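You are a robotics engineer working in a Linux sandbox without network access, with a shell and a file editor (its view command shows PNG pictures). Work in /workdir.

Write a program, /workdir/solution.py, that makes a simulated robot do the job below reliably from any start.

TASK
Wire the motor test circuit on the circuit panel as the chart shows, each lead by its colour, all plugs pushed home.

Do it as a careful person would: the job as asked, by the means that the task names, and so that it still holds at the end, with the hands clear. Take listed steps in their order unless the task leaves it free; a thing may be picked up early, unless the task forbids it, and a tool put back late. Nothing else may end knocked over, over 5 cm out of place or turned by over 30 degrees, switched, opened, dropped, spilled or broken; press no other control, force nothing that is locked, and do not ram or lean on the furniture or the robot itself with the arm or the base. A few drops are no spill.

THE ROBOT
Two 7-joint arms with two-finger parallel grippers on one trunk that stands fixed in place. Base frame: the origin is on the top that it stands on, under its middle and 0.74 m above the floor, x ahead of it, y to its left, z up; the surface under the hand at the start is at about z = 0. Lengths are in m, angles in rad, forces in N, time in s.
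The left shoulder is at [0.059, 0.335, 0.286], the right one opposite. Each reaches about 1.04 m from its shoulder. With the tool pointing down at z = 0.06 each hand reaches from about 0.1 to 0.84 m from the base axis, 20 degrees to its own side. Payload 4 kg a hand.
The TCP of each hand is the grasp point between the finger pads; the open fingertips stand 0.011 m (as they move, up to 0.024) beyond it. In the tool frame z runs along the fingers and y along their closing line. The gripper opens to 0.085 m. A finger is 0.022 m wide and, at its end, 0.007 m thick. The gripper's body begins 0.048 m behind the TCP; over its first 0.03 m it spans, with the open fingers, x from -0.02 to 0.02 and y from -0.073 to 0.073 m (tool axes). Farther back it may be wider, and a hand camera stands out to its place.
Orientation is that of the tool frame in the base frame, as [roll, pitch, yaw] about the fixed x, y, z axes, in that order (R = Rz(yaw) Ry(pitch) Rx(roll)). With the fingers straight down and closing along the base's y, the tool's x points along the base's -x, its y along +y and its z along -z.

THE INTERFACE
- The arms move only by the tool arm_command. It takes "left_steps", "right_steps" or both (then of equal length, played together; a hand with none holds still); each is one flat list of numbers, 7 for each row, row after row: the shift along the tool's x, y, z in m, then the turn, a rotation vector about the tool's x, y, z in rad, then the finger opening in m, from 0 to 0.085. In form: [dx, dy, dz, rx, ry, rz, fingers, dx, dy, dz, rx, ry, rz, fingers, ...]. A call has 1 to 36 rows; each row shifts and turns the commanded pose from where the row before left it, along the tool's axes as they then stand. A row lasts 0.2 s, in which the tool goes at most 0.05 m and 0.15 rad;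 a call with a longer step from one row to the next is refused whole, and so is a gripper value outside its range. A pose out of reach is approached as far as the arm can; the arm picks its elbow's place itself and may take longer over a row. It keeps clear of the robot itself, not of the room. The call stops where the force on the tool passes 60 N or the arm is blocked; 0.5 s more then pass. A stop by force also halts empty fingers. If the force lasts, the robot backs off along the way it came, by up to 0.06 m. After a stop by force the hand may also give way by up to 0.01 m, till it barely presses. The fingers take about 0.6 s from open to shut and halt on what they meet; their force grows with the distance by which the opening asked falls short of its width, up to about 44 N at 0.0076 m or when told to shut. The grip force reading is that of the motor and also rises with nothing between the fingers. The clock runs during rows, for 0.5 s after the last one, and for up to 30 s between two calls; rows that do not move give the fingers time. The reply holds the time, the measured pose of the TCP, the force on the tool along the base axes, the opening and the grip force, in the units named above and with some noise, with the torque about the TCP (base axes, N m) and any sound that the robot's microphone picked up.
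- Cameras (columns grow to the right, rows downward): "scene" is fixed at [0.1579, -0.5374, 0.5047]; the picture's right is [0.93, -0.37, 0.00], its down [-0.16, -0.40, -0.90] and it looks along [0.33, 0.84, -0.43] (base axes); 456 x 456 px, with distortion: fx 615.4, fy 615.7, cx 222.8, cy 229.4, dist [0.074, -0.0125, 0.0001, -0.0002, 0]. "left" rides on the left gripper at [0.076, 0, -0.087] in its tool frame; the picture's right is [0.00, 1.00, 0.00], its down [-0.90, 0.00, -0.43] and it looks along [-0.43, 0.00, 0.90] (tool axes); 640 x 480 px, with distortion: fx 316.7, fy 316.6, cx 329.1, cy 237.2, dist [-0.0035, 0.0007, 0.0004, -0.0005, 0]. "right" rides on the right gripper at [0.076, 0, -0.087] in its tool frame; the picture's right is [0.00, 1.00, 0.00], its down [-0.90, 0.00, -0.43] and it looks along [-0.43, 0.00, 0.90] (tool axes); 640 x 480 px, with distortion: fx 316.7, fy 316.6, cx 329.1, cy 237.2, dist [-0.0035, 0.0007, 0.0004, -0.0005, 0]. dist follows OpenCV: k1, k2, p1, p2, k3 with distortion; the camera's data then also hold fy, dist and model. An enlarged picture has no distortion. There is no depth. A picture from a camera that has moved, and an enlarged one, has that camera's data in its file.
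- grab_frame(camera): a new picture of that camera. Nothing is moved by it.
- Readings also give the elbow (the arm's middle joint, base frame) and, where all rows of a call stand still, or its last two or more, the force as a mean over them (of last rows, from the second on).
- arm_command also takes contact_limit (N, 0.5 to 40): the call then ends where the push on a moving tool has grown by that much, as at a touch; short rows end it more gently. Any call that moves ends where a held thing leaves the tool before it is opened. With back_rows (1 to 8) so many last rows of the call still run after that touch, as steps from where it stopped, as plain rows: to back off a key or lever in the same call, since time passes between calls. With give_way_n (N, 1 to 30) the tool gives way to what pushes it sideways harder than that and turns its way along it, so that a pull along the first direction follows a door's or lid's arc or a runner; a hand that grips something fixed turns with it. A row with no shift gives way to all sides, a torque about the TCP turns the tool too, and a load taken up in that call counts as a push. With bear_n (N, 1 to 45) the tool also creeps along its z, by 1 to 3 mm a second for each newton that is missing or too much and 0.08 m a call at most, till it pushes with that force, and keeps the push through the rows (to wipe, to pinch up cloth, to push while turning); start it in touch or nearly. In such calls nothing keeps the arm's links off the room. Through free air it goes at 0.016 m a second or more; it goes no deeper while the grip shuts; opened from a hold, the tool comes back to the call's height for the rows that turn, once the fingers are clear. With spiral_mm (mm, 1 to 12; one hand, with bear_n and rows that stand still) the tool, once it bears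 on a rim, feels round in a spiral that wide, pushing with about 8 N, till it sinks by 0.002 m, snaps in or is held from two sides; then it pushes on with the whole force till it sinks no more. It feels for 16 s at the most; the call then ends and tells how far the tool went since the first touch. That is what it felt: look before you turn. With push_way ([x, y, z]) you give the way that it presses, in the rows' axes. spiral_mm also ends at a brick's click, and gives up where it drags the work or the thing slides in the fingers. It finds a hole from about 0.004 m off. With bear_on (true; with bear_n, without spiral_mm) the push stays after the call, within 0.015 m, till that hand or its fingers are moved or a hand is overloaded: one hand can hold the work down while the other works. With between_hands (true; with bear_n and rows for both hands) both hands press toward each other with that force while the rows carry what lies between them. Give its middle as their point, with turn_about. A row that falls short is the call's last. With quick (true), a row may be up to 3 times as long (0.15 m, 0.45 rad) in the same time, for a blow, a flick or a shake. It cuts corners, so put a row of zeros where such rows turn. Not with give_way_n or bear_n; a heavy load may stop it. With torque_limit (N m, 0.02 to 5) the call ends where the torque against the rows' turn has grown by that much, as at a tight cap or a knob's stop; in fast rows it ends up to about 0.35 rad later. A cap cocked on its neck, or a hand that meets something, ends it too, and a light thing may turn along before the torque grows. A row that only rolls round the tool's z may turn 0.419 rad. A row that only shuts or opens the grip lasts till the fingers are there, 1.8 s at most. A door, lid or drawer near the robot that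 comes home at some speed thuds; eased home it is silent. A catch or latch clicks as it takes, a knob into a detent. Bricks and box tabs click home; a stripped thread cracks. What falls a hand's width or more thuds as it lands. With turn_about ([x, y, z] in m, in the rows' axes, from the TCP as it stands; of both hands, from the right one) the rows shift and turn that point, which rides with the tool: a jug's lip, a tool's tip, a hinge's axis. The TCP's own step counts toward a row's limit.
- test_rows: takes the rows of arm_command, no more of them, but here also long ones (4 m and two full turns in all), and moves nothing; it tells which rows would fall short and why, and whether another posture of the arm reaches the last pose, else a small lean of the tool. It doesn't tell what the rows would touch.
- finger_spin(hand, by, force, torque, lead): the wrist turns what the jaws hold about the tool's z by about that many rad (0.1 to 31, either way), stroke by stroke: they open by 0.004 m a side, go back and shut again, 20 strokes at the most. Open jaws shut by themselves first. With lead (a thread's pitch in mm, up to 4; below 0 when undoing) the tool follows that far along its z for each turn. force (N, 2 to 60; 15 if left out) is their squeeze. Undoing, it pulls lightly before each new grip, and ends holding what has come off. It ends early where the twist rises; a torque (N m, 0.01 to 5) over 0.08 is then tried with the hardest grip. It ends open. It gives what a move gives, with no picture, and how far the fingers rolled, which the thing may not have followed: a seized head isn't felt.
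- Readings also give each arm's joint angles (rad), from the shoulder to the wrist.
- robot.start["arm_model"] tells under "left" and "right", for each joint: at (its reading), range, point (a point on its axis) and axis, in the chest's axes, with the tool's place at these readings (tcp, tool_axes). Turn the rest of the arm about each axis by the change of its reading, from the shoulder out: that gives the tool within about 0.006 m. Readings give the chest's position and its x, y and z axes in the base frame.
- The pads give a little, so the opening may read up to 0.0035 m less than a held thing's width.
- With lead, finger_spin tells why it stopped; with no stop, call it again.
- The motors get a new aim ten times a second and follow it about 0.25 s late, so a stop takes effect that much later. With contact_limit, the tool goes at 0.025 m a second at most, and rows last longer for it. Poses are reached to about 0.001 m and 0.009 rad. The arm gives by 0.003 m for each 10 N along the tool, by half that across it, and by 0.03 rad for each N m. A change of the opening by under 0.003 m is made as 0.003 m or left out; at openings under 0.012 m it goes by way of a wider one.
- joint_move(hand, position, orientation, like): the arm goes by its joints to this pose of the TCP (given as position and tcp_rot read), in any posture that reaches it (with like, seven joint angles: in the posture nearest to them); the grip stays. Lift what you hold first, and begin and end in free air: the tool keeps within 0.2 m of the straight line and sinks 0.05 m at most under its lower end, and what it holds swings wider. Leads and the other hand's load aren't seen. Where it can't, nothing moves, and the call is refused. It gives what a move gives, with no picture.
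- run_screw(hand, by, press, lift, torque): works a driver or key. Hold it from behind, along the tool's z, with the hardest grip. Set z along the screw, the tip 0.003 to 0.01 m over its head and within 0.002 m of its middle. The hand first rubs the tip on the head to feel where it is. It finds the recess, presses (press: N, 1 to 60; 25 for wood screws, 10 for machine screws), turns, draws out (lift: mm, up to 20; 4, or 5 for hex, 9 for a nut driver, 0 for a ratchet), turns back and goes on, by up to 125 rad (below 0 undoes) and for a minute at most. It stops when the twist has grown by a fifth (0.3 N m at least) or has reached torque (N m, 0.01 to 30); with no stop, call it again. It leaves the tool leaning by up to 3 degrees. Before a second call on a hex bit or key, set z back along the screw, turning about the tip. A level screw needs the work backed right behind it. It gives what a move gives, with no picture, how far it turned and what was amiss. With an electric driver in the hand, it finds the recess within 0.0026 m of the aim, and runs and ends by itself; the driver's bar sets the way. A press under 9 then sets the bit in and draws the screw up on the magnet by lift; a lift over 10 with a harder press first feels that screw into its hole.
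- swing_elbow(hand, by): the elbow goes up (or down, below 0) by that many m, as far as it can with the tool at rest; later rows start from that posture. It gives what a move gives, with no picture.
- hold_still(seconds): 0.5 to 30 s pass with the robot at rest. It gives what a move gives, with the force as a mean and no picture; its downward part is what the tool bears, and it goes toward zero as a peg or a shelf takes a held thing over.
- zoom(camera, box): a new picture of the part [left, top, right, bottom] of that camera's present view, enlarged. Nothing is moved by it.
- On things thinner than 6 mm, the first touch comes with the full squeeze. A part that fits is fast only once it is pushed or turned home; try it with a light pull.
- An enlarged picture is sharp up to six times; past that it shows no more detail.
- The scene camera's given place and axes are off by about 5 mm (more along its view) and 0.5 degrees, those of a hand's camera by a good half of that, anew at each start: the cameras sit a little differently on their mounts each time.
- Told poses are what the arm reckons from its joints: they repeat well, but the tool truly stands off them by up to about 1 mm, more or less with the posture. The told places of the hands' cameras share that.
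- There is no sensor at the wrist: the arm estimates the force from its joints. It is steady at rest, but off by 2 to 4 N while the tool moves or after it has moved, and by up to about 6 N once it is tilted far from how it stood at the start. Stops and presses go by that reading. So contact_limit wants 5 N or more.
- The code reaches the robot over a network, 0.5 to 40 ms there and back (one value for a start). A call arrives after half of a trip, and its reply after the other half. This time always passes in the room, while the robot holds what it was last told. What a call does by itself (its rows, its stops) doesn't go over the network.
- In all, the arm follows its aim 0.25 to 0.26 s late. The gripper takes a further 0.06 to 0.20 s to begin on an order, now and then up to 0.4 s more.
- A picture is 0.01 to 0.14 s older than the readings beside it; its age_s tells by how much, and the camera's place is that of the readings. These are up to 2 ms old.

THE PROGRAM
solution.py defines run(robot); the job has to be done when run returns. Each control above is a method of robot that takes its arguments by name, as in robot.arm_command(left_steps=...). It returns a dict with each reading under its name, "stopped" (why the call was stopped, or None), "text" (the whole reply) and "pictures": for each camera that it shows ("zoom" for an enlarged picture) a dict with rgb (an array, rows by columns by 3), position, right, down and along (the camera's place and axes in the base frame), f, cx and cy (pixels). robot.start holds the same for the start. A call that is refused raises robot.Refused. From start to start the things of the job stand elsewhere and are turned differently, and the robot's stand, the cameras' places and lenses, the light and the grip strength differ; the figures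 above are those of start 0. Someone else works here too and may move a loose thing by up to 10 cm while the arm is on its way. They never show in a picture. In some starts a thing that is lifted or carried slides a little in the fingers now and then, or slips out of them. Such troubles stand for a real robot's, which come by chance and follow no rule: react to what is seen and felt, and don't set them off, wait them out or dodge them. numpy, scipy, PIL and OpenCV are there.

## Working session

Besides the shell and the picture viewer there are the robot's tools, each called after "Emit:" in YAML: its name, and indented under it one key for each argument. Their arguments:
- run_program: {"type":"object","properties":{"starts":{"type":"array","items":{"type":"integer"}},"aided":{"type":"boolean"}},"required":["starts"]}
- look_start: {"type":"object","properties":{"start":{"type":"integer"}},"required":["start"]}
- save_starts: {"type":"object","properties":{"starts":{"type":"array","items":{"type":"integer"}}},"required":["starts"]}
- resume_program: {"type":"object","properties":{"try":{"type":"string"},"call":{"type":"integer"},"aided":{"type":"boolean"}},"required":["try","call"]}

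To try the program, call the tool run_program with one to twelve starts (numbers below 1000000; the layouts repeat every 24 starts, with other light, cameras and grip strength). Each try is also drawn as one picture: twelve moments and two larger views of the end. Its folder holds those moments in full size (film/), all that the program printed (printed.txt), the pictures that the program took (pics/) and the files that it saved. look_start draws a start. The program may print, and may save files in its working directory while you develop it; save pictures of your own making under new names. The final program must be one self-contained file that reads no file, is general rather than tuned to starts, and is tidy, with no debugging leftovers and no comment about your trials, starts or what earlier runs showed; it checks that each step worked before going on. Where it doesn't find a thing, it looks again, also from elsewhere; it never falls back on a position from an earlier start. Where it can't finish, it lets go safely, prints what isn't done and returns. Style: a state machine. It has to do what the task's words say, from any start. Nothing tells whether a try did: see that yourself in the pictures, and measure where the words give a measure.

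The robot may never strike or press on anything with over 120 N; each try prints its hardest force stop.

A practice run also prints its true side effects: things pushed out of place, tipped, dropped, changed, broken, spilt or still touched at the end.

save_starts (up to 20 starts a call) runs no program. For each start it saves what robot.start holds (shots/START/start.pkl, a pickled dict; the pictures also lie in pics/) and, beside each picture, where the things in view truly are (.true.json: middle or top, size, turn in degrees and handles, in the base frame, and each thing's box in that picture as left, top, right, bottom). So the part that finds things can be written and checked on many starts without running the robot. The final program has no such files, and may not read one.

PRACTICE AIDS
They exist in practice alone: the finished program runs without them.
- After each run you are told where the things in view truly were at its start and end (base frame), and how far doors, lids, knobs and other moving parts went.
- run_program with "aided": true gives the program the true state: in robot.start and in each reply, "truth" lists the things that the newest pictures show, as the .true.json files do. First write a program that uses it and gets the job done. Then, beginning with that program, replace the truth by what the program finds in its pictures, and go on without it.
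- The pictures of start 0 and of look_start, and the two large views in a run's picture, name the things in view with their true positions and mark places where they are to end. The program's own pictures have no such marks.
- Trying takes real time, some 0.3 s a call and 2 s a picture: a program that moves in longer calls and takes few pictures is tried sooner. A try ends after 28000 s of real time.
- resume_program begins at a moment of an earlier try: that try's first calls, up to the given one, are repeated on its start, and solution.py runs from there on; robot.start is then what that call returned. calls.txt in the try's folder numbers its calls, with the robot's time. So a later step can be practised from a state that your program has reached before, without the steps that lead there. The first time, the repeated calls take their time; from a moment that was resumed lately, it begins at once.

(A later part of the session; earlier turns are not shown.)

```bash
cd /workdir; cat src/g_job.py
```

```text
# ---------------------------------------------------------------- the job

@dataclass
class Errand:
    """One plug on its way to a socket."""
    colour: str
    socket: str
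    plug: Plug
    pinch: Pinch = None
    direct: bool = True


class Job:
    """The state machine: each state is a method that gives the next state."""

    MOST_STEPS, MOST_TROUBLES = 400, 40

    def __init__(self, robot):
        self.room = Room()
        self.rig = Rig(robot, self.room)
        self.planner = Planner(self.rig)
        self.wiring = None
        self.seated = []
        self.loose = {}
        self.views = []
        self.errand = None
        self.holder, self.held = None, None
        self.failed = []
        self.unchecked = []

    def run(self):
        state, troubles = self.survey, 0
        for _ in range(self.MOST_STEPS):
            try:
                state = state()
            except Trouble as trouble:
                troubles += 1
                print(f"{state.__name__}: {trouble}")
                state = self.recover if self.wiring else state
            if state is None or troubles > self.MOST_TROUBLES:
                break
        self.finish()

    # ------------------------------------------------------------ what is known

    @property
    def standing(self):
        return [Plug(self.room.socket(name), -UP) for name in self.seated]

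    def other_plugs(self, plug=None):
        return self.standing + [each for plugs in self.loose.values() for each in plugs if each is not plug]

    def open_sockets(self, colour):
        return sorted((name for name in self.wiring[colour] if name not in self.seated),
                      key=lambda name: SOCKETS[name][0])

    def colour_of(self, socket):
        return next(colour for colour, ends in self.wiring.items() if socket in ends)

    def leash(self, colour):
        """The top of a lead's seated plug and how far the other plug may go from it."""
        for name in self.wiring[colour]:
            if name in self.seated:
                return self.room.socket(name) + PLUG_BODY * UP, LEASH
        return None

    @property
    def socket_points(self):
        return place(self.room.panel, SOCKET_POINTS)

    def check_hold(self):
        if not 0.004 < self.rig.width(self.holder) < 0.0155:
            raise Trouble(f"the {self.holder} hand does not hold the {self.errand.colour} plug")

    # ------------------------------------------------------------ getting to know the room

    def survey(self):
        """Find the walls, the panel and the chart, roughly."""
        rig, room = self.rig, self.room
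        for hand in OTHER:
            rig.grip(hand, NARROW)
        starts = {hand: rig.pose(hand) for hand in OTHER}
        shifts = ((0, 0, 0), (-0.07, 0, 0), (0.06, -0.04, 0), (-0.07, -0.1, 0), (0, -0.1, 0), (-0.07, 0.08, 0))
        views = []
        for shift, hand in itertools.product(shifts, OTHER):
            if any(shift):
                found = rig.route(rig.stance(hand), shifted(starts[hand], shift), rig.stance(OTHER[hand]))
                if not found or shift[1 if hand == "left" else 0] > 0:
                    continue
                rig.move(hand, found[0])
            views.append(view := rig.look(hand))
            if hand == "right" or any(shift):
                room.panel = search_panel(view) if room.panel is None else room.panel
                room.chart = search_chart(view) if room.chart is None else room.chart
            self.find_walls(views, hand)
            if room.panel is not None and room.chart is not None and len(room.walls) == 2:
                return self.calibrate
        raise Trouble("the walls, the panel and the chart were not all found")

    def find_walls(self, views, hand):
        """Look for the left wall in the left hand's newest view, and for the back wall in all views."""
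        walls = self.room.walls
        if "left" not in walls and hand == "left":
            offsets = views[-1].eye[1] + 0.05, 1.0
            if wall := find_wall(views[-1:], np.arange(86, 94.1, 0.5), offsets, (-0.62, -0.1), 0.11):
                walls["left"] = wall
        elif "left" in walls and "back" not in walls:
            normal, offset = walls["left"]
            for view in views:
                view.screens += self.room.screens()
            if wall := find_wall(views, [azimuth(normal) - 90], (0.55, 0.95), (-0.6, offset - 0.02), 0.15):
                walls["back"] = wall

    def calibrate(self):
        """Measure how the cameras sit on the hands, from several views of the sockets."""
        rig, room, sightings = self.rig, self.room, []
        for hand, tops in (("right", (180, 90, 0)), ("left", (90, 0, -90))):
            if np.linalg.norm(rig.pose(OTHER[hand])[:2, 3] - room.panel[:2, 3]) < 0.3:
                rig.make_room(OTHER[hand], room.panel[:3, 3])
            for top in tops:
                if rig.take_view(hand, self.socket_points, -UP, 0.27, heading(top)):
                    view = rig.look(hand, self.socket_points, 0.03)
                    pose = search_panel(view, room.panel)
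                    pose = search_panel(rig.look(hand)) if pose is None else pose
                    if pose is not None:
                        if gap(pose, room.panel)[0] > 0.02:
                            sightings.clear()
                        room.panel = pose
                        sightings.append((hand, view, panel_collars(view, pose)))
            rig.raise_elbow(hand)
        counts = [sum(np.isfinite(pixels).sum() // 2 for each, _, pixels in sightings if each == hand)
                  for hand in OTHER]
        if min(counts) < 14:
            raise Trouble("too few sockets were seen")
        mounts, panel, miss = calibrate(sightings, room.panel)
        if miss > 0.2 * MM:
            raise Trouble("the views of the panel disagree")
        rig.mount, room.panel = mounts, panel
        return self.read

    def read(self):
        """Read from the chart which lead joins which sockets."""
        rig, room = self.rig, self.room
        for hand, turn, down in (("left", -15, 45), ("right", 10, 45), ("right", 20, 30), ("left", -25, 30)):
            dots = place(room.chart @ CHART_FACE, DOT_POINTS)
            corners = place(room.chart @ CHART_FACE, grid((-0.2, 0.2), (0.01, 0.25)).reshape(-1, 3))
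            sight = heading(azimuth(room.chart[:3, 1]) + turn, down)
            if not rig.take_view(hand, np.vstack([dots, dots, corners]), sight, 0.34):
                rig.make_room(hand, dots.mean(0))
                continue
            view = rig.look(hand, corners, 0.02)
            chart = search_chart(view)
            if chart is not None:
                room.chart, self.wiring = chart, read_chart(view, chart)
            if self.wiring:
                print("chart:", "; ".join(f"{colour} {a} to {b}" for colour, (a, b) in self.wiring.items()))
                return self.watch
            rig.make_room(hand, dots.mean(0))
        raise Trouble("the chart could not be read")

    # ------------------------------------------------------------ choosing a plug

    def zones(self):
        """Patches of the table to look over, the likeliest first."""
        x, y = self.room.panel[:2, 3]
        beside = (y + PANEL_HALF[0] + self.room.walls["left"][1]) / 2 - 0.03
        patch = grid(np.linspace(-1, 1, 5), np.linspace(-1, 1, 5)).reshape(-1, 3)
        for middle, half in (((0.34, beside, 0), 0.17), ((x, y + 0.08, FACE), 0.14), ((0.22, beside, 0), 0.12),
                             ((0.5, beside, 0), 0.12), ((x, y - 0.1, FACE), 0.15), ((0.34, beside, 0), 0.1)):
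            points = middle + half * patch
            yield points[(self.room.side_distance(points) > 0.02) & (self.room.ground_distance(points) > -MM)]

    def look_over(self, points):
        """Views of these points from both hands."""
        rig = self.rig
        sights = {"right": heading(75, 48), "left": heading(-60, 80)}
        for hand in OTHER:
            rig.raise_elbow(hand)
        stuck = [hand for hand in OTHER if not rig.take_view(hand, points, sights[hand], 0.38)]
        for hand in stuck:
            rig.take_view(hand, points, sights[hand], 0.34)
        views = [rig.look(hand, points, 0.05) for hand in OTHER]
        if self.panel_has_moved(views):
            views = [rig.look(hand, points, 0.05) for hand in OTHER]
        return views

    def panel_has_moved(self, views):
        """Follow the panel if these views show it at another place."""
        before = self.room.panel
        if max(view.shows(self.socket_points).sum() for view in views) < 4:
            return False
        poses = (fit_pose(view, before, SOCKET_POINTS, panel_collars(view, before)) for view in views)
        if any(pose is not None and gap(pose, before)[0] < 0.004 for pose in poses):
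            return False
        self.relocate_panel(*OTHER)
        return gap(self.room.panel, before)[0] > 0.004

    def relocate_panel(self, *hands):
        """Measure the panel's pose anew with the first of these hands' cameras that shows it, if any does."""
        for points, hand in itertools.product((self.socket_points, None), hands):
            pose = locate_panel(self.rig.look(hand, points, 0.02), self.room.panel)
            if pose is not None:
                self.room.panel = pose
                return True
        return False

    def watch(self):
        """Find the loose plugs and choose the next one."""
        if self.unchecked:
            return self.inspect
        if len(self.seated) == 2 * len(self.wiring):
            return None
        started = [colour for colour in self.wiring if len(self.open_sockets(colour)) == 1]
        for round_, points in enumerate(itertools.chain(self.zones(), self.zones())):
            self.views = self.look_over(points)
            self.loose = {colour: find_plugs(self.views, colour, self.room, self.standing)[:count]
                          for colour in self.wiring if (count := len(self.open_sockets(colour)))}
            self.errand = self.choose(started if started and round_ < 3 else list(self.loose))
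            if self.errand:
                return self.approach
        self.unchecked = [name for colour in self.wiring for name in self.open_sockets(colour)]
        self.failed.clear()
        raise Trouble("no plug was found that a hand can take")

    def crowding(self, colour, plug):
        """How much of other leads lies on and beside a plug's sleeve."""
        aside = unit(np.cross(plug.axis, UP))
        points = plug.at(np.arange(-0.016, 0.03, 0.002))[:, None] + np.outer(np.arange(-7, 8) * 0.002, aside)
        return self.views[0].sample(self.views[0].foreign(colour), points).mean()

    def choose(self, colours):
        """An errand for one of these leads: straight to a socket if that can be done, else to a better place."""
        def cost(colour, plug):
            return (np.linalg.norm(plug.middle - self.room.panel[:3, 3]) + 2 * self.crowding(colour, plug)
                    - 0.3 * plug.match + 0.15 * len(self.failures_near(plug)))

        plugs = sorted(((colour, plug) for colour in colours for plug in self.loose[colour]),
                       key=lambda pair: cost(*pair))
        for direct, margin in ((True, MM), (False, MM), (True, -0.008), (False, -0.008)):
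            for colour, plug in plugs:
                socket = self.open_sockets(colour)[0]
                if pinch := self.find_pinch(colour, socket, plug, direct, margin):
                    return Errand(colour, socket, plug, pinch, direct)
        return None

    def failures_near(self, plug):
        return [pinch for each, pinch in self.failed if np.linalg.norm(each.middle - plug.middle) < 0.015]

    def has_room(self, plug, grip, margin):
        """Whether the gripper keeps this margin to the other plugs on its last way to a grip."""
        return grip is not None and plug_clearance([grip, grip @ motion(-0.012 * UP)],
                                                   self.other_plugs(plug)) >= margin

    def find_pinch(self, colour, socket, plug, direct, margin):
        rig, failed, tries = self.rig, self.failures_near(plug), {hand: 0 for hand in OTHER}
        if direct and sum(pinch.bite == BITE for pinch in failed) >= 2:
            return None
        aside = functools.cache(lambda hand: (rig.way_out(hand, plug.front) or (None, rig.stance(hand)))[1])
        for pinch in pinches(plug, direct):
            if pinch in failed or tries[pinch.hand] >= 8:
                continue
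            grip, stance = pinch.pose(plug, self.room), rig.stance(pinch.hand)
            if not self.has_room(plug, grip, margin) or not self.planner.reach_down(stance, grip, None):
                continue
            tries[pinch.hand] += 1
            taker = rig.stance(OTHER[pinch.hand])
            found = (self.planner.reach_down(stance, grip, taker)
                     or self.planner.reach_down(stance, grip, taker := aside(taker.hand)))
            if found and (not direct or self.planner.meeting(found[1], between_jaws(plug.moved(inverse(grip))),
                                                             taker, socket, self.standing, self.leash(colour))):
                return pinch
        return None

    # ------------------------------------------------------------ moving a plug

    def with_room(self, hand, point, plan):
        """What plan, a function of both arms' stances, gives; the other hand makes room if need be."""
        rig = self.rig
        if not (found := plan(rig.stance(hand), rig.stance(OTHER[hand]))):
            rig.make_room(OTHER[hand], point)
            if not (found := plan(rig.stance(hand), rig.stance(OTHER[hand]))):
                rig.raise_elbow(hand)
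                found = plan(rig.stance(hand), rig.stance(OTHER[hand]))
        return found

    def approach(self):
        """Go over the chosen plug and look at it closely; choose anew if it lies otherwise."""
        rig, room = self.rig, self.room
        for _ in range(3):
            errand, seen = self.errand, self.errand.plug
            hand, grip = errand.pinch.hand, errand.pinch.pose(seen, room)
            self.failed.append((seen, errand.pinch))
            found = self.with_room(hand, seen.front, lambda arm, other: self.planner.reach_down(arm, grip, other))
            if not found:
                raise Trouble("the way to the plug is not free")
            rig.move(hand, found[0])
            views = [rig.look(hand, seen.ends, 0.02), *self.views]
            if not (plug := find_again(views, errand.colour, room, self.standing, seen)):
                raise Trouble(f"the {errand.colour} plug is not where it was seen")
            errand.plug = plug
            self.loose[errand.colour] = [plug] + [
                each for each in self.loose[errand.colour]
                if each is not seen and np.linalg.norm(each.middle - plug.middle) > 0.009]
            if np.linalg.norm(plug.ends - seen.ends, axis=1).max() > 0.015:
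< truncated lines 305-318 >
...nd.pinch.pose(errand.plug, self.room)
        rig.line(hand, grip @ motion(-0.016 * UP), 0.02)
        if rig.play(hand, sweep(rig.pose(hand), grip, 0.004), contact_limit=8):
            rig.line(hand, rig.pose(hand) @ motion(-1.5 * MM * UP))
        if place(inverse(grip), rig.pose(hand)[:3, 3])[2] < -0.0045:
            raise Trouble("the fingers landed on something")
        held = between_jaws(errand.plug.moved(inverse(rig.pose(hand))))
        rig.grip(hand, 0)
        if not 0.004 < rig.width(hand) < 0.0128:
            raise Trouble(f"the fingers did not shut on the {errand.colour} plug alone")
        self.holder, self.held = hand, held
        rig.move(hand, chain(rig.pose(hand), grip @ HOVER, raised(grip @ HOVER), pace=0.02))
        self.check_hold()
        if not errand.direct:
            self.failed.pop()
        elif rig.width(hand) > 0.0085:
            return self.hand_over
        return self.lay_down

    def measure_held(self, first, lenient):
        """Where the held plug is, trusting the first hand's camera most; None if it is not seen."""
        rig, pose = self.rig, self.rig.pose(self.holder)
        expected = self.held.moved(pose)
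        views = [rig.look(hand, expected.ends, 0.012) for hand in (first, OTHER[first])]
        plug = refit_plug(views, self.errand.colour, expected, pose[:3, 1], lenient)
        if plug is not None:
            self.held = between_jaws(plug.moved(inverse(pose)))
        return plug

    def view_from_side(self, attempt):
        """Let the free hand's camera see the held plug about along the line of the jaws, anew at each attempt."""
        rig, pose, hand = self.rig, self.rig.pose(self.holder), OTHER[self.holder]
        side = pose[:3, 1] * np.sign(pose[:3, 1] @ (pose[:3, 3] - rig.pose(hand)[:3, 3]))
        turn, down = ((0, 35), (25, 45), (-25, 28))[attempt % 3]
        watched = self.held.moved(pose).at(np.linspace(-0.04, 0.005, 6))
        rig.take_view(hand, watched, heading(azimuth(side) + turn, down), 0.25)

    def takeover_grip(self, twist, plug):
        """The taker's path to just behind the held plug, and its grip; or None."""
        rig, giver = self.rig, self.rig.stance(self.holder)
        taker = rig.stance(OTHER[self.holder])
        for lean in (20, 15, 10, 5):
            if (grip := Takeover(twist, lean).pose(self.held)) is not None:
                grip = shifted(giver.pose @ grip, plug.front - place(giver.pose, self.held.front))
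                path = chain(taker.pose, grip @ APPROACH, grip @ motion((0.004, 0, -0.012)), pace=0.02)
                if rig.trace(taker, path + [grip], giver):
                    return path, grip
        return None

    def hand_over(self):
        """Pass the plug to the other hand, which takes it from behind."""
        rig, errand, giver, taker = self.rig, self.errand, self.holder, OTHER[self.holder]
        twists = []
        for attempt in range(3):
            takeovers = sorted(TAKEOVERS, key=lambda each: twists.count(each.twist))[:len(TAKEOVERS) - len(twists)]
            meeting = self.with_room(giver, rig.pose(giver)[:3, 3], lambda arm, other: self.planner.meeting(
                arm, self.held, other, errand.socket, self.standing, self.leash(errand.colour), takeovers))
            if not meeting:
                raise Trouble("the hands cannot meet")
            rig.move(giver, meeting.path)
            self.check_hold()
            rig.go(taker, rig.pose(giver) @ meeting.takeover.pose(self.held) @ APPROACH)
            if not (plug := self.measure_held(taker, attempt > 0)):
                twists += [meeting.takeover.twist] * 2
            elif found := self.takeover_grip(meeting.takeover.twist, plug):
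                break
            rig.back_off(taker)
        else:
            raise Trouble(f"the {errand.colour} plug is not offered well")
        path, grip = found
        rig.move(taker, path)
        rig.line(taker, grip, 0.004, contact_limit=9)
        rig.trim(taker, grip)
        held = between_jaws(plug.moved(inverse(rig.pose(taker))))
        rig.grip(taker, 0)
        if not 0.007 < rig.width(taker) < 0.0135:
            raise Trouble(f"the {taker} hand missed the plug")
        self.holder, self.held = taker, held
        rig.grip(giver, NARROW)
        rig.line(giver, rig.pose(giver) @ HOVER, 0.02)
        self.check_hold()
        self.failed.pop()
        return self.insert

    def insert(self):
        """Carry the plug over its socket, push it home and let it go."""
        rig, errand, hand = self.rig, self.errand, self.holder
        tried = []
        for attempt in range(6):
            socket = self.room.socket(errand.socket)
            found = self.with_room(hand, socket, lambda arm, other: self.planner.insertion(
                arm, self.held, errand.socket, self.standing, other, self.leash(errand.colour), tried[1:]))
            if not found:
                break
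            path, camera = found
            rig.move(hand, path)
            self.check_hold()
            if not self.relocate_panel(hand):
                rig.take_view(OTHER[hand], self.socket_points, heading(azimuth(socket - rig.pose(OTHER[hand])[:3, 3]), 60), 0.3)
                if not self.relocate_panel(OTHER[hand]):
                    tried += [camera, camera]
                    continue
            if np.linalg.norm(self.room.socket(errand.socket) - socket) > 0.01:
                continue
            self.view_from_side(attempt)
            if not self.measure_held(hand, attempt > 1):
                continue
            if not rig.trace(rig.stance(hand), chain(rig.pose(hand), self.over_socket(0, camera)), None):
                continue
            self.unchecked = [errand.socket]
            if self.feel_in(camera, len(tried)) and self.push_home():
                return self.let_stand
            self.draw_out()
            tried.append(camera)
        self.failed.append((errand.plug, errand.pinch))
        raise Trouble(f"the {errand.colour} plug did not go into {errand.socket}")

    def over_socket(self, height, camera):
        return self.planner.upright(self.held, self.errand.socket, height, camera)

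    @property
    def held_height(self):
        return place(self.rig.pose(self.holder), self.held.front)[2] - FACE

    def clear_socket(self, camera, reach):
        """Let the pin circle outward from over the socket, just clear of the face, to push cords aside."""
        rig, hand, low = self.rig, self.holder, self.over_socket(PIN + 0.0014, camera)
        rig.play(hand, [shifted(low, min(turn / 360, 1) * reach * heading(turn)) for turn in range(0, 740, 20)],
                 contact_limit=8)
        rig.line(hand, shifted(rig.pose(hand), 0.005 * UP))

    def feel_in(self, camera, failures):
        """Feel for the hole with light touches of the pin; tells whether the pin went in."""
        rig, hand = self.rig, self.holder
        above, inside = self.over_socket(PIN + 0.004, camera), self.over_socket(PIN - 0.005, camera)
        rig.line(hand, above, 0.015)
        if failures:
            rig.trim(hand, above)
            self.clear_socket(camera, min(0.008 + 0.002 * failures, 0.012))
        rig.snapped = False
        for offset in place(on_table(0, 0, np.radians(camera)), PROBES):
            start = shifted(above, offset)
            if self.held_height < PIN + 0.003:
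                rig.move(hand, chain(rig.pose(hand), shifted(rig.pose(hand), 0.004 * UP), start, pace=0.005))
            rig.trim(hand, start)
            rig.play(hand, sweep(start, shifted(inside, offset), 0.002), contact_limit=7)
            if not PIN - 0.0018 < self.held_height < PIN + 0.0025:
                return self.held_height < PIN
        return False

    def push_home(self):
        """Press the held plug down, harder each time, till it is heard to snap in; tells whether it did."""
        for force in (19, 26, 33):
            self.rig.command(self.holder, [np.zeros(6)] * 4, push_way=self.held.axis.tolist(), spiral_mm=2,
                             bear_n=force)
            self.check_hold()
            if self.rig.snapped or not -0.003 < self.held_height < PIN - 0.0018:
                break
        return self.rig.snapped

    def draw_out(self):
        """Take a plug that is not home out of its socket again."""
        rig, pose = self.rig, self.rig.pose(self.holder)
        rig.move(self.holder, chain(pose, shifted(pose, 0.02 * UP), pace=0.005)
                 + chain(shifted(pose, 0.02 * UP), shifted(pose, 0.07 * UP), pace=0.015))
        self.check_hold()
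        self.unchecked = []

    def let_stand(self):
        """Let go of a plug that is home; after the last one, all are to be checked."""
        self.seated.append(self.errand.socket)
        self.unchecked = list(self.seated) if len(self.seated) == 2 * len(self.wiring) else []
        print(f"{self.errand.colour} plug is in {self.errand.socket}")
        self.release()
        return self.watch

    def release(self):
        """Open the holding hand and draw it back, away from the cord."""
        rig, hand = self.rig, self.holder
        rig.grip(hand, NARROW)
        self.holder = self.held = None
        pose = rig.pose(hand)
        path = chain(pose, pose @ motion((0.004, 0, -0.03)), raised(pose @ motion((0.02, 0, -0.08))), pace=0.02)
        if rig.trace(rig.stance(hand), path, rig.stance(OTHER[hand])):
            rig.move(hand, path)
        rig.back_off(hand)

    def lay_down(self):
        """Put the held plug down at a place where it is easy to take."""
        rig, errand, hand = self.rig, self.errand, self.holder
        found = self.with_room(hand, rig.pose(hand)[:3, 3], lambda arm, other: self.planner.laying(
            arm, self.held, other, self.other_plugs(errand.plug), self.leash(errand.colour),
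            [plug for plug, _ in self.failed]))
        if found:
            rig.move(hand, found[0])
            rig.play(hand, sweep(rig.pose(hand), found[1], 0.004), contact_limit=7)
        else:
            self.sink(hand)
        self.release()
        return self.watch

    def sink(self, hand):
        """Lower the held plug as far as there is room under the hand."""
        rig, stance = self.rig, self.rig.stance(hand)
        for depth in np.arange(self.held.moved(stance.pose).ends[:, 2].min() - 0.004, 0.01, -0.008):
            path = sweep(stance.pose, shifted(stance.pose, -depth * UP), 0.005)
            if plug_clearance(path, self.standing) > 0.004 and rig.trace(stance, path, rig.stance(OTHER[hand])):
                rig.play(hand, path, contact_limit=7)
                return

    def recover(self):
        """Free the hands after a step has failed."""
        rig = self.rig
        if self.holder and (rig.width(self.holder) < 0.004 or self.unchecked):
            self.holder = self.held = None
        for hand in sorted(OTHER, key=lambda each: each == self.holder):
            if hand != self.holder:
                rig.grip(hand, NARROW)
            rig.back_off(hand)
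        return self.lay_down if self.holder else self.watch

    # ------------------------------------------------------------ the end

    def inspect(self):
        """Look whether plugs stand in the sockets that are still to be checked, and are home."""
        rig, room, heights, looks = self.rig, self.room, {}, 0

        def is_home(name):
            return name in self.seated and heights.get(name, 1) < 0.0055

        for hand, turn, down in (("right", 35, 48), ("left", -45, 48), ("right", 80, 42), ("left", -80, 42),
                                 ("right", 0, 55), ("left", 0, 55)):
            doubtful = [name for name in self.unchecked if not is_home(name)
                        and (name in self.seated or name not in heights)]
            if not doubtful:
                break
            points = np.array([room.socket(name) + height * UP for name in doubtful for height in (0.003, 0.03)])
            sight = heading(azimuth(room.panel[:3, 1]) + turn, down)
            rig.make_room(OTHER[hand], room.panel[:3, 3])
            if not rig.take_view(hand, points, sight, 0.28):
                continue
            looks += 1
            self.relocate_panel(hand)
            for name in doubtful:
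                view = rig.look(hand, Plug(room.socket(name), -UP).ends, 0.015)
                if (height := standing_height(view, self.colour_of(name), room.socket(name))) is not None:
                    heights[name] = min(height, heights.get(name, 1))
        if not looks:
            raise Trouble("the sockets cannot be seen")
        self.seated = [name for name in self.seated if name not in self.unchecked or is_home(name)]
        self.unchecked = [name for name in heights if name not in self.seated]
        if not self.unchecked:
            return self.watch
        name = self.unchecked[0]
        self.errand = Errand(self.colour_of(name), name, Plug(room.socket(name) + heights[name] * UP, -UP))
        return self.press

    def press(self):
        """Take a plug that stands in its socket without being home, and push it down."""
        rig, errand = self.rig, self.errand
        self.held = Plug(np.array([0.003, 0, FINGERTIP + 0.012]), heading(0, -75))
        for hand, camera in itertools.product(("right", "left"), range(0, 360, 45)):
            grip = self.over_socket(errand.plug.front[2] - FACE, camera)
            if self.has_room(errand.plug, grip, 0.002) and self.planner.reach_down(rig.stance(hand), grip, None):
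                if found := self.with_room(hand, errand.plug.front,
                                           lambda arm, other: self.planner.reach_down(arm, grip, other)):
                    break
        else:
            raise Trouble(f"the plug in {errand.socket} cannot be reached")
        rig.move(hand, found[0] + chain(grip @ HOVER, grip @ motion(-0.03 * UP)))
        rig.line(hand, grip, 0.004, contact_limit=8)
        rig.grip(hand, 0)
        self.holder, rig.snapped = hand, False
        self.check_hold()
        if self.push_home() or errand.plug.front[2] < FACE + 0.002:
            return self.let_stand
        self.draw_out()
        return self.insert

    def finish(self):
        """Leave the hands empty and clear, and tell what is not done."""
        for step in (self.recover, self.lay_down, self.release):
            if self.room.panel is not None and (self.holder or step == self.recover):
                try:
                    step()
                except Trouble as trouble:
                    print(f"finish: {trouble}")
        missing = [f"{colour} plug in {name}" for colour in self.wiring or () for name in self.open_sockets(colour)]
        missing += [f"check of {name}" for name in self.unchecked]
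        if not self.wiring:
            print("not done: the chart was not read, and no lead is wired")
        else:
            print(f"not done: {', '.join(missing)}" if missing else "done: all plugs are home")


def run(robot):
    Job(robot).run()
```

```bash
cd /workdir; sed -n 303,320p src/g_job.py; cat src/e_rig.py
```

```text
                if each is not seen and np.linalg.norm(each.middle - plug.middle) > 0.009]
            if np.linalg.norm(plug.ends - seen.ends, axis=1).max() > 0.015:
                self.failed.pop()
            elif (grip := errand.pinch.pose(plug, room)) is not None and self.with_room(
                    hand, plug.front, lambda arm, other: rig.trace(arm, chain(arm.pose, grip), other)):
                return self.pick
            rig.back_off(hand)
            self.errand = self.choose([errand.colour])
            if not self.errand:
                break
        raise Trouble("no grip was found for the plug")

    def pick(self):
        """Take the plug under the hand and lift it."""
        rig, errand, hand = self.rig, self.errand, self.errand.pinch.hand
        grip = errand.pinch.pose(errand.plug, self.room)
        rig.line(hand, grip @ motion(-0.016 * UP), 0.02)
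        if rig.play(hand, sweep(rig.pose(hand), grip, 0.004), contact_limit=8):
# ---------------------------------------------------------------- moving

class Rig:
    """The robot's controls, with checks, and paths that keep clear of the room."""

    def __init__(self, robot, room):
        self.robot, self.room, self.reading = robot, room, robot.start
        x, _, z = np.array(self.reading["chest axes"])
        chest = frame(self.reading["chest position"], z, x)
        self.arms = {hand: Arm(self.reading["arm_model"][hand], chest) for hand in OTHER}
        self.opening = {hand: min(self.width(hand), 0.085) for hand in OTHER}
        self.mount = {hand: CAMERA for hand in OTHER}
        self.caution = 0.02
        self.snapped = False

    def pose(self, hand):
        pose = motion(self.reading[f"{hand}_position"])
        pose[:3, :3] = Rotation.from_euler("xyz", self.reading[f"{hand}_tcp_rot"]).as_matrix()
        return pose

    def width(self, hand):
        return self.reading[f"{hand}_gripper_width"]

    def force(self, hand):
        return np.array(self.reading[f"{hand}_force"])

    def stance(self, hand):
        joints = np.array(self.reading[f"{hand}_joint angles"])
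        tool, points, _ = self.arms[hand].forward(joints)
        return Stance(hand, joints, self.pose(hand), Arm.skeleton(tool, points))

    def command(self, hand, steps, **options):
        """Play rows of six numbers with the hand's opening; gives the reason of a stop."""
        for first in range(0, len(steps), 36):
            rows = [float(v) for step in steps[first:first + 36] for v in (*step, self.opening[hand])]
            try:
                self.reading = self.robot.arm_command(**{f"{hand}_steps": rows}, **options)
            except self.robot.Refused as refusal:
                raise Trouble(f"the {hand} hand's move was refused: {refusal}") from refusal
            self.snapped |= any(line.startswith("heard") and "snap" in line
                                for line in self.reading["text"].splitlines())
            if self.reading["stopped"]:
                return self.reading["stopped"]
        return None

    def play(self, hand, poses, **options):
        """Lead the tool through these poses; gives the reason of a stop."""
        chain = [self.pose(hand), *poses, poses[-1]]
        steps = [inverse(a) @ b for a, b in zip(chain, chain[1:])]
        return self.command(hand, [(*s[:3, 3], *turn_of(s[:3, :3])) for s in steps], **options)

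    def move(self, hand, poses, **options):
        """Play a path that has to be followed to its end; a blocked arm goes back a little."""
        path = [self.pose(hand), *poses]
        stopped = self.play(hand, poses, **options)
        misses = [gap(self.pose(hand), pose) @ np.array([1, 0.2]) for pose in path]
        if stopped and "blocked" in stopped:
            self.caution += 0.015
            self.play(hand, chain(self.pose(hand), *path[max(np.argmin(misses) - 1, 0)::-1][:4]))
        elif not stopped and 0.004 < misses[-1] < 0.02:
            stopped = self.play(hand, poses[-1:], **options)
        distance, angle = gap(self.pose(hand), poses[-1])
        if stopped or distance > 0.006 or angle > 0.05:
            raise Trouble(f"the {hand} hand did not arrive ({stopped or 'it fell short'})")

    def line(self, hand, target, pace=0.04, **options):
        self.move(hand, sweep(self.pose(hand), target, pace), **options)

    def trim(self, hand, target):
        """Take out what is left of the way to a pose that has to be exact."""
        distance, angle = gap(self.pose(hand), target)
        if distance > 0.5 * MM or angle > 0.008:
            self.line(hand, target, 0.01)

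    def go(self, hand, target):
        """Travel through free air."""
        found = self.route(self.stance(hand), target, self.stance(OTHER[hand]))
        if not found:
            self.raise_elbow(hand)
            found = self.route(self.stance(hand), target, self.stance(OTHER[hand]))
        if not found:
            raise Trouble(f"the {hand} hand has no free way")
        self.move(hand, found[0])

    def grip(self, hand, opening):
        self.opening[hand] = opening
        self.command(hand, [np.zeros(6)] * 2)

    def raise_elbow(self, hand):
        """Undo the elbow's drift to the side, as far as there is room."""
        stance = self.stance(hand)
        skeletons = self.arms[hand].swing(stance.joints)
        if len(skeletons):
            free = self.link_clearance(skeletons, self.stance(OTHER[hand])) > 0.01
            rise = skeletons[np.logical_and.accumulate(free), 7, 2] - stance.skeleton[7, 2]
            if len(rise) and rise[-1] > 0.012:
                try:
                    self.reading = self.robot.swing_elbow(hand=hand, by=float(rise[-1]))
                except self.robot.Refused:
                    return

    def jaws(self, hand):
        """A gripper's boxes as its fingers stand; open ones are drawn a little thicker."""
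        boxes = gripper_boxes(self.width(hand) + 0.003)
        inner = gripper_boxes(self.width(hand) - 0.002)[:FINGER_BOXES]
        return np.vstack([boxes, inner]) if self.opening[hand] else boxes

    def screens(self, hand, pose):
        """All that can hide a thing from a hand's camera when its tool has this pose."""
        other = self.stance(OTHER[hand])
        return [(pose, self.jaws(hand)), (other.pose, self.jaws(other.hand)), *other.screens(), *self.room.screens()]

    def look(self, hand, points=None, margin=0.0):
        """A picture from a hand's camera, enlarged to the part that shows these points."""
        box, pose = np.array([0, 0, 640, 480]), self.pose(hand)
        if points is not None:
            camera = Camera(pose @ self.mount[hand], [])
            pixels, reach = camera.project(points), margin / camera.pixel_size(points)[:, None]
            low, high = np.clip([(pixels - reach).min(0), (pixels + reach).max(0)], 0, box[2:])
            size = box[2:] * max(((high - low) / box[2:]).max(), 1 / 6)
            low = np.clip((low + high - size) / 2, 0, box[2:] - size)
            box = np.r_[low, low + size]
        reply = self.robot.zoom(camera=hand, box=[int(round(edge)) for edge in box])
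        return View(reply["pictures"]["zoom"], pose, self.mount[hand], self.screens(hand, pose))

    def take_view(self, hand, points, sight, distance, top=None):
        """Bring a hand's camera to where it shows most of the points, seen about along sight.

        With top, a direction, the picture's top should lie that way. Tells whether it got there.
        """
        middle, stance, other = points.mean(0), self.stance(hand), self.stance(OTHER[hand])
        ways = frame(middle, sight, heading(0))[:3, :3]
        options = []
        for (side, off), scale, spin in itertools.product(
                [(0, 0), *itertools.product(range(0, 360, 60), (15, 30))], (1, 0.85, 1.2), range(0, 360, 30)):
            along = ways @ heading(side, off - 90)
            camera = frame(middle - scale * distance * along, along, ways @ heading(spin))
            pose = camera @ motion(turn=(-0.28, 0, 0)) @ inverse(CAMERA)
            way, turn = gap(stance.pose, pose)
            cost = off / 60 + abs(scale - 1) + way + 0.15 * turn
            options.append((cost + (0 if top is None else angle_between(pose[:3, 0], top) / 60), pose))
        costs, poses = map(np.array, zip(*options))
        fit = self.arms[hand].within_reach(poses)
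        fit[fit] = self.clearance(poses[fit], other, 0.11) > 0 if fit.any() else False
        queue = sorted((cost, index, False) for index, cost in enumerate(costs) if fit[index])
        for _ in range(400):
            if not queue:
                break
            cost, index, rated = heapq.heappop(queue)
            if not rated:
                shown = Camera(poses[index] @ CAMERA, self.screens(hand, poses[index])).shows(points).mean()
                if shown > 0.4:
                    heapq.heappush(queue, (cost + 6 * (1 - shown), index, True))
            elif found := self.route(stance, poses[index], other):
                self.move(hand, found[0])
                return True
        return False

    def way_out(self, hand, point):
        """The path that takes an idle hand well away from a point and the stance at its end, or None."""
        stance, other = self.stance(hand), self.stance(OTHER[hand])
        side = self.arms[hand].points[1][1]
        poses = np.array([
            frame((x, side * share, z), heading(0, 90 - tilt), heading(yaw, 1))
            for x, share, z, tilt, yaw in itertools.product(
                (0.2, 0.28, 0.36, 0.44, 0.52), (0.4, 0.8, 1.0, 1.3, 1.6), (0.22, 0.32, 0.42), (-15, 0),
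                range(0, 360, 90))])
        poses = poses[self.arms[hand].within_reach(poses)]
        poses = poses[self.clearance(poses, other, 0.11) > 0]
        for pose in sorted(poses, key=lambda pose: gap(stance.pose, pose) @ np.array([0.2, 0.03])
                           - min(np.linalg.norm((pose[:3, 3] - point) * (1, 1, 0.4)), 0.45))[:120]:
            if found := self.route(stance, pose, other):
                return found
        return None

    def make_room(self, hand, point):
        if found := self.way_out(hand, point):
            self.move(hand, found[0])

    def back_off(self, hand):
        """Draw a hand back from whatever it is near, and up."""
        for _ in range(2):
            stance, other = self.stance(hand), self.stance(OTHER[hand])
            back, height = -stance.pose[:3, 2], stance.pose[2, 3]
            if height > 0.145 and np.linalg.norm(stance.pose[:3, 3] - other.pose[:3, 3]) > 0.12:
                return
            rise = max(0.16 - height, 0.04)
            for shift in (rise * back, rise * UP, rise * UP + 0.05 * heading(0), rise * UP - 0.05 * heading(0)):
                poses = sweep(stance.pose, shifted(stance.pose, shift), 0.02)
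                if self.trace(stance, poses, other):
                    self.play(hand, poses)
                    break

    def clearance(self, poses, other, floor):
        """For each pose, how far the gripper is from coming too near anything.

        It has to stay floor above the table; with no floor it may all but touch the
        table, the panel and the other gripper.
        """
        poses = np.array(poses)
        points = np.vstack([FINGER_POINTS, HAND_POINTS]) @ poses[:, :3, :3].transpose(0, 2, 1)
        points += poses[:, None, :3, 3]
        is_finger = np.arange(points.shape[1]) < len(FINGER_POINTS)
        room = self.room
        free = np.minimum(room.side_distance(points) - np.where(is_finger, 0.008, 0.014),
                          room.ground_distance(points) - np.where(is_finger, 0.0005, 0.008))
        for arm in self.arms.values():
            free = np.minimum(free, segment_distance(points, arm.points[1] * (1, 1, 0), arm.points[1]) - 0.08)
        if floor:
            free = np.minimum(free, points[..., 2] - floor)
        free = free.min(1)
        if other is not None:
            near = np.linalg.norm(poses[:, None, :3, 3] - other.skeleton, axis=-1).min(1) < 0.36
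            if near.any():
                points = points[near]
                links = cdist(points.reshape(-1, 3), other.skeleton) - LINK_RADII - 0.015
                body = box_distance(place(inverse(other.pose), points), HAND_BOXES[FINGER_BOXES:])
                free[near] = np.min([free[near], links.reshape(len(points), -1).min(1),
                                     body.min(1) - (0.02 if floor else 0.002)], axis=0)
        return free

    def link_clearance(self, skeletons, other):
        """For each skeleton, how far the arm is from coming too near anything."""
        links = skeletons[:, 2:]
        free = np.minimum(self.room.side_distance(links), self.room.ground_distance(links)) - self.caution
        if other is not None:
            reach = np.linalg.norm(links[:, :, None] - other.skeleton, axis=-1) - LINK_RADII
            body = box_distance(place(inverse(other.pose), links), HAND_BOXES)
            free = np.min([free, reach.min(-1) - 0.015, body - 0.012], axis=0)
        return (free - LINK_RADII[2:]).min(1)

    def trace(self, stance, poses, other, floor=None):
        """How the arm stands after these poses, or None if it can't follow them safely."""
        def too_near(free):
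            return free[-1] < 0 or free.min() < min(free[0] - MM, 0)

        arm = self.arms[stance.hand]
        if not arm.within_reach(np.array(poses[1:] or poses)).all():
            return None
        if too_near(self.clearance([stance.pose, *poses], other, floor)):
            return None
        if not (followed := arm.follow(stance.joints, poses)):
            return None
        joints, skeletons = followed
        if too_near(self.link_clearance(np.concatenate([stance.skeleton[None], skeletons]), other)):
            return None
        return Stance(stance.hand, joints, poses[-1], skeletons[-1])

    def route(self, stance, target, other, leash=None):
        """A path through free air and the stance at its end, or None.

        With a leash, a point and a length, the tool stays so near to that point.
        """
        start = stance.pose
        floor = min(0.11, start[2, 3] - 0.05, target[2, 3] - 0.05)
        if not self.arms[stance.hand].within_reach(target) or self.clearance([target], other, floor) < 0:
            return None
        outward = unit((start[:3, 3] + target[:3, 3] - 2 * self.arms[stance.hand].points[1]) * (1, 1, 0))
        aside = unit(self.arms[stance.hand].points[1] * (0, 1, 0))
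        detours = (0 * UP, 0.08 * UP, 0.05 * UP + 0.08 * outward, 0.05 * UP - 0.08 * outward,
                   0.05 * UP - 0.1 * aside, 0.05 * UP + 0.1 * aside)
        for long_way in (False, True):
            rough = sweep(start, target, 0.04, long_way)[::-3][::-1]
            ending = self.arms[stance.hand].follow(stance.joints, rough, strict=False)
            if not ending or self.link_clearance(ending[1][-1:], other) < -0.005:
                continue
            for detour in detours:
                poses = sweep(start, target, 0.032 if detour.any() else 0.04, long_way)
                if detour.any():
                    bulge = np.minimum(1.3 * np.sin(np.linspace(0, np.pi, len(poses) + 1)[1:]), 1)
                    poses = [shifted(pose, share * detour) for pose, share in zip(poses, bulge)]
                places = np.array([start, *poses])[:, :3, 3]
                if np.linalg.norm(np.diff(places, axis=0), axis=1).max() > 0.049:
                    continue
                if leash:
                    reach = np.linalg.norm(places - leash[0], axis=1)
                    if reach.max() > max(leash[1], reach[0], reach[-1]) + MM:
                        continue
                if end := self.trace(stance, poses, other, floor):
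                    return poses, end
        return None
```

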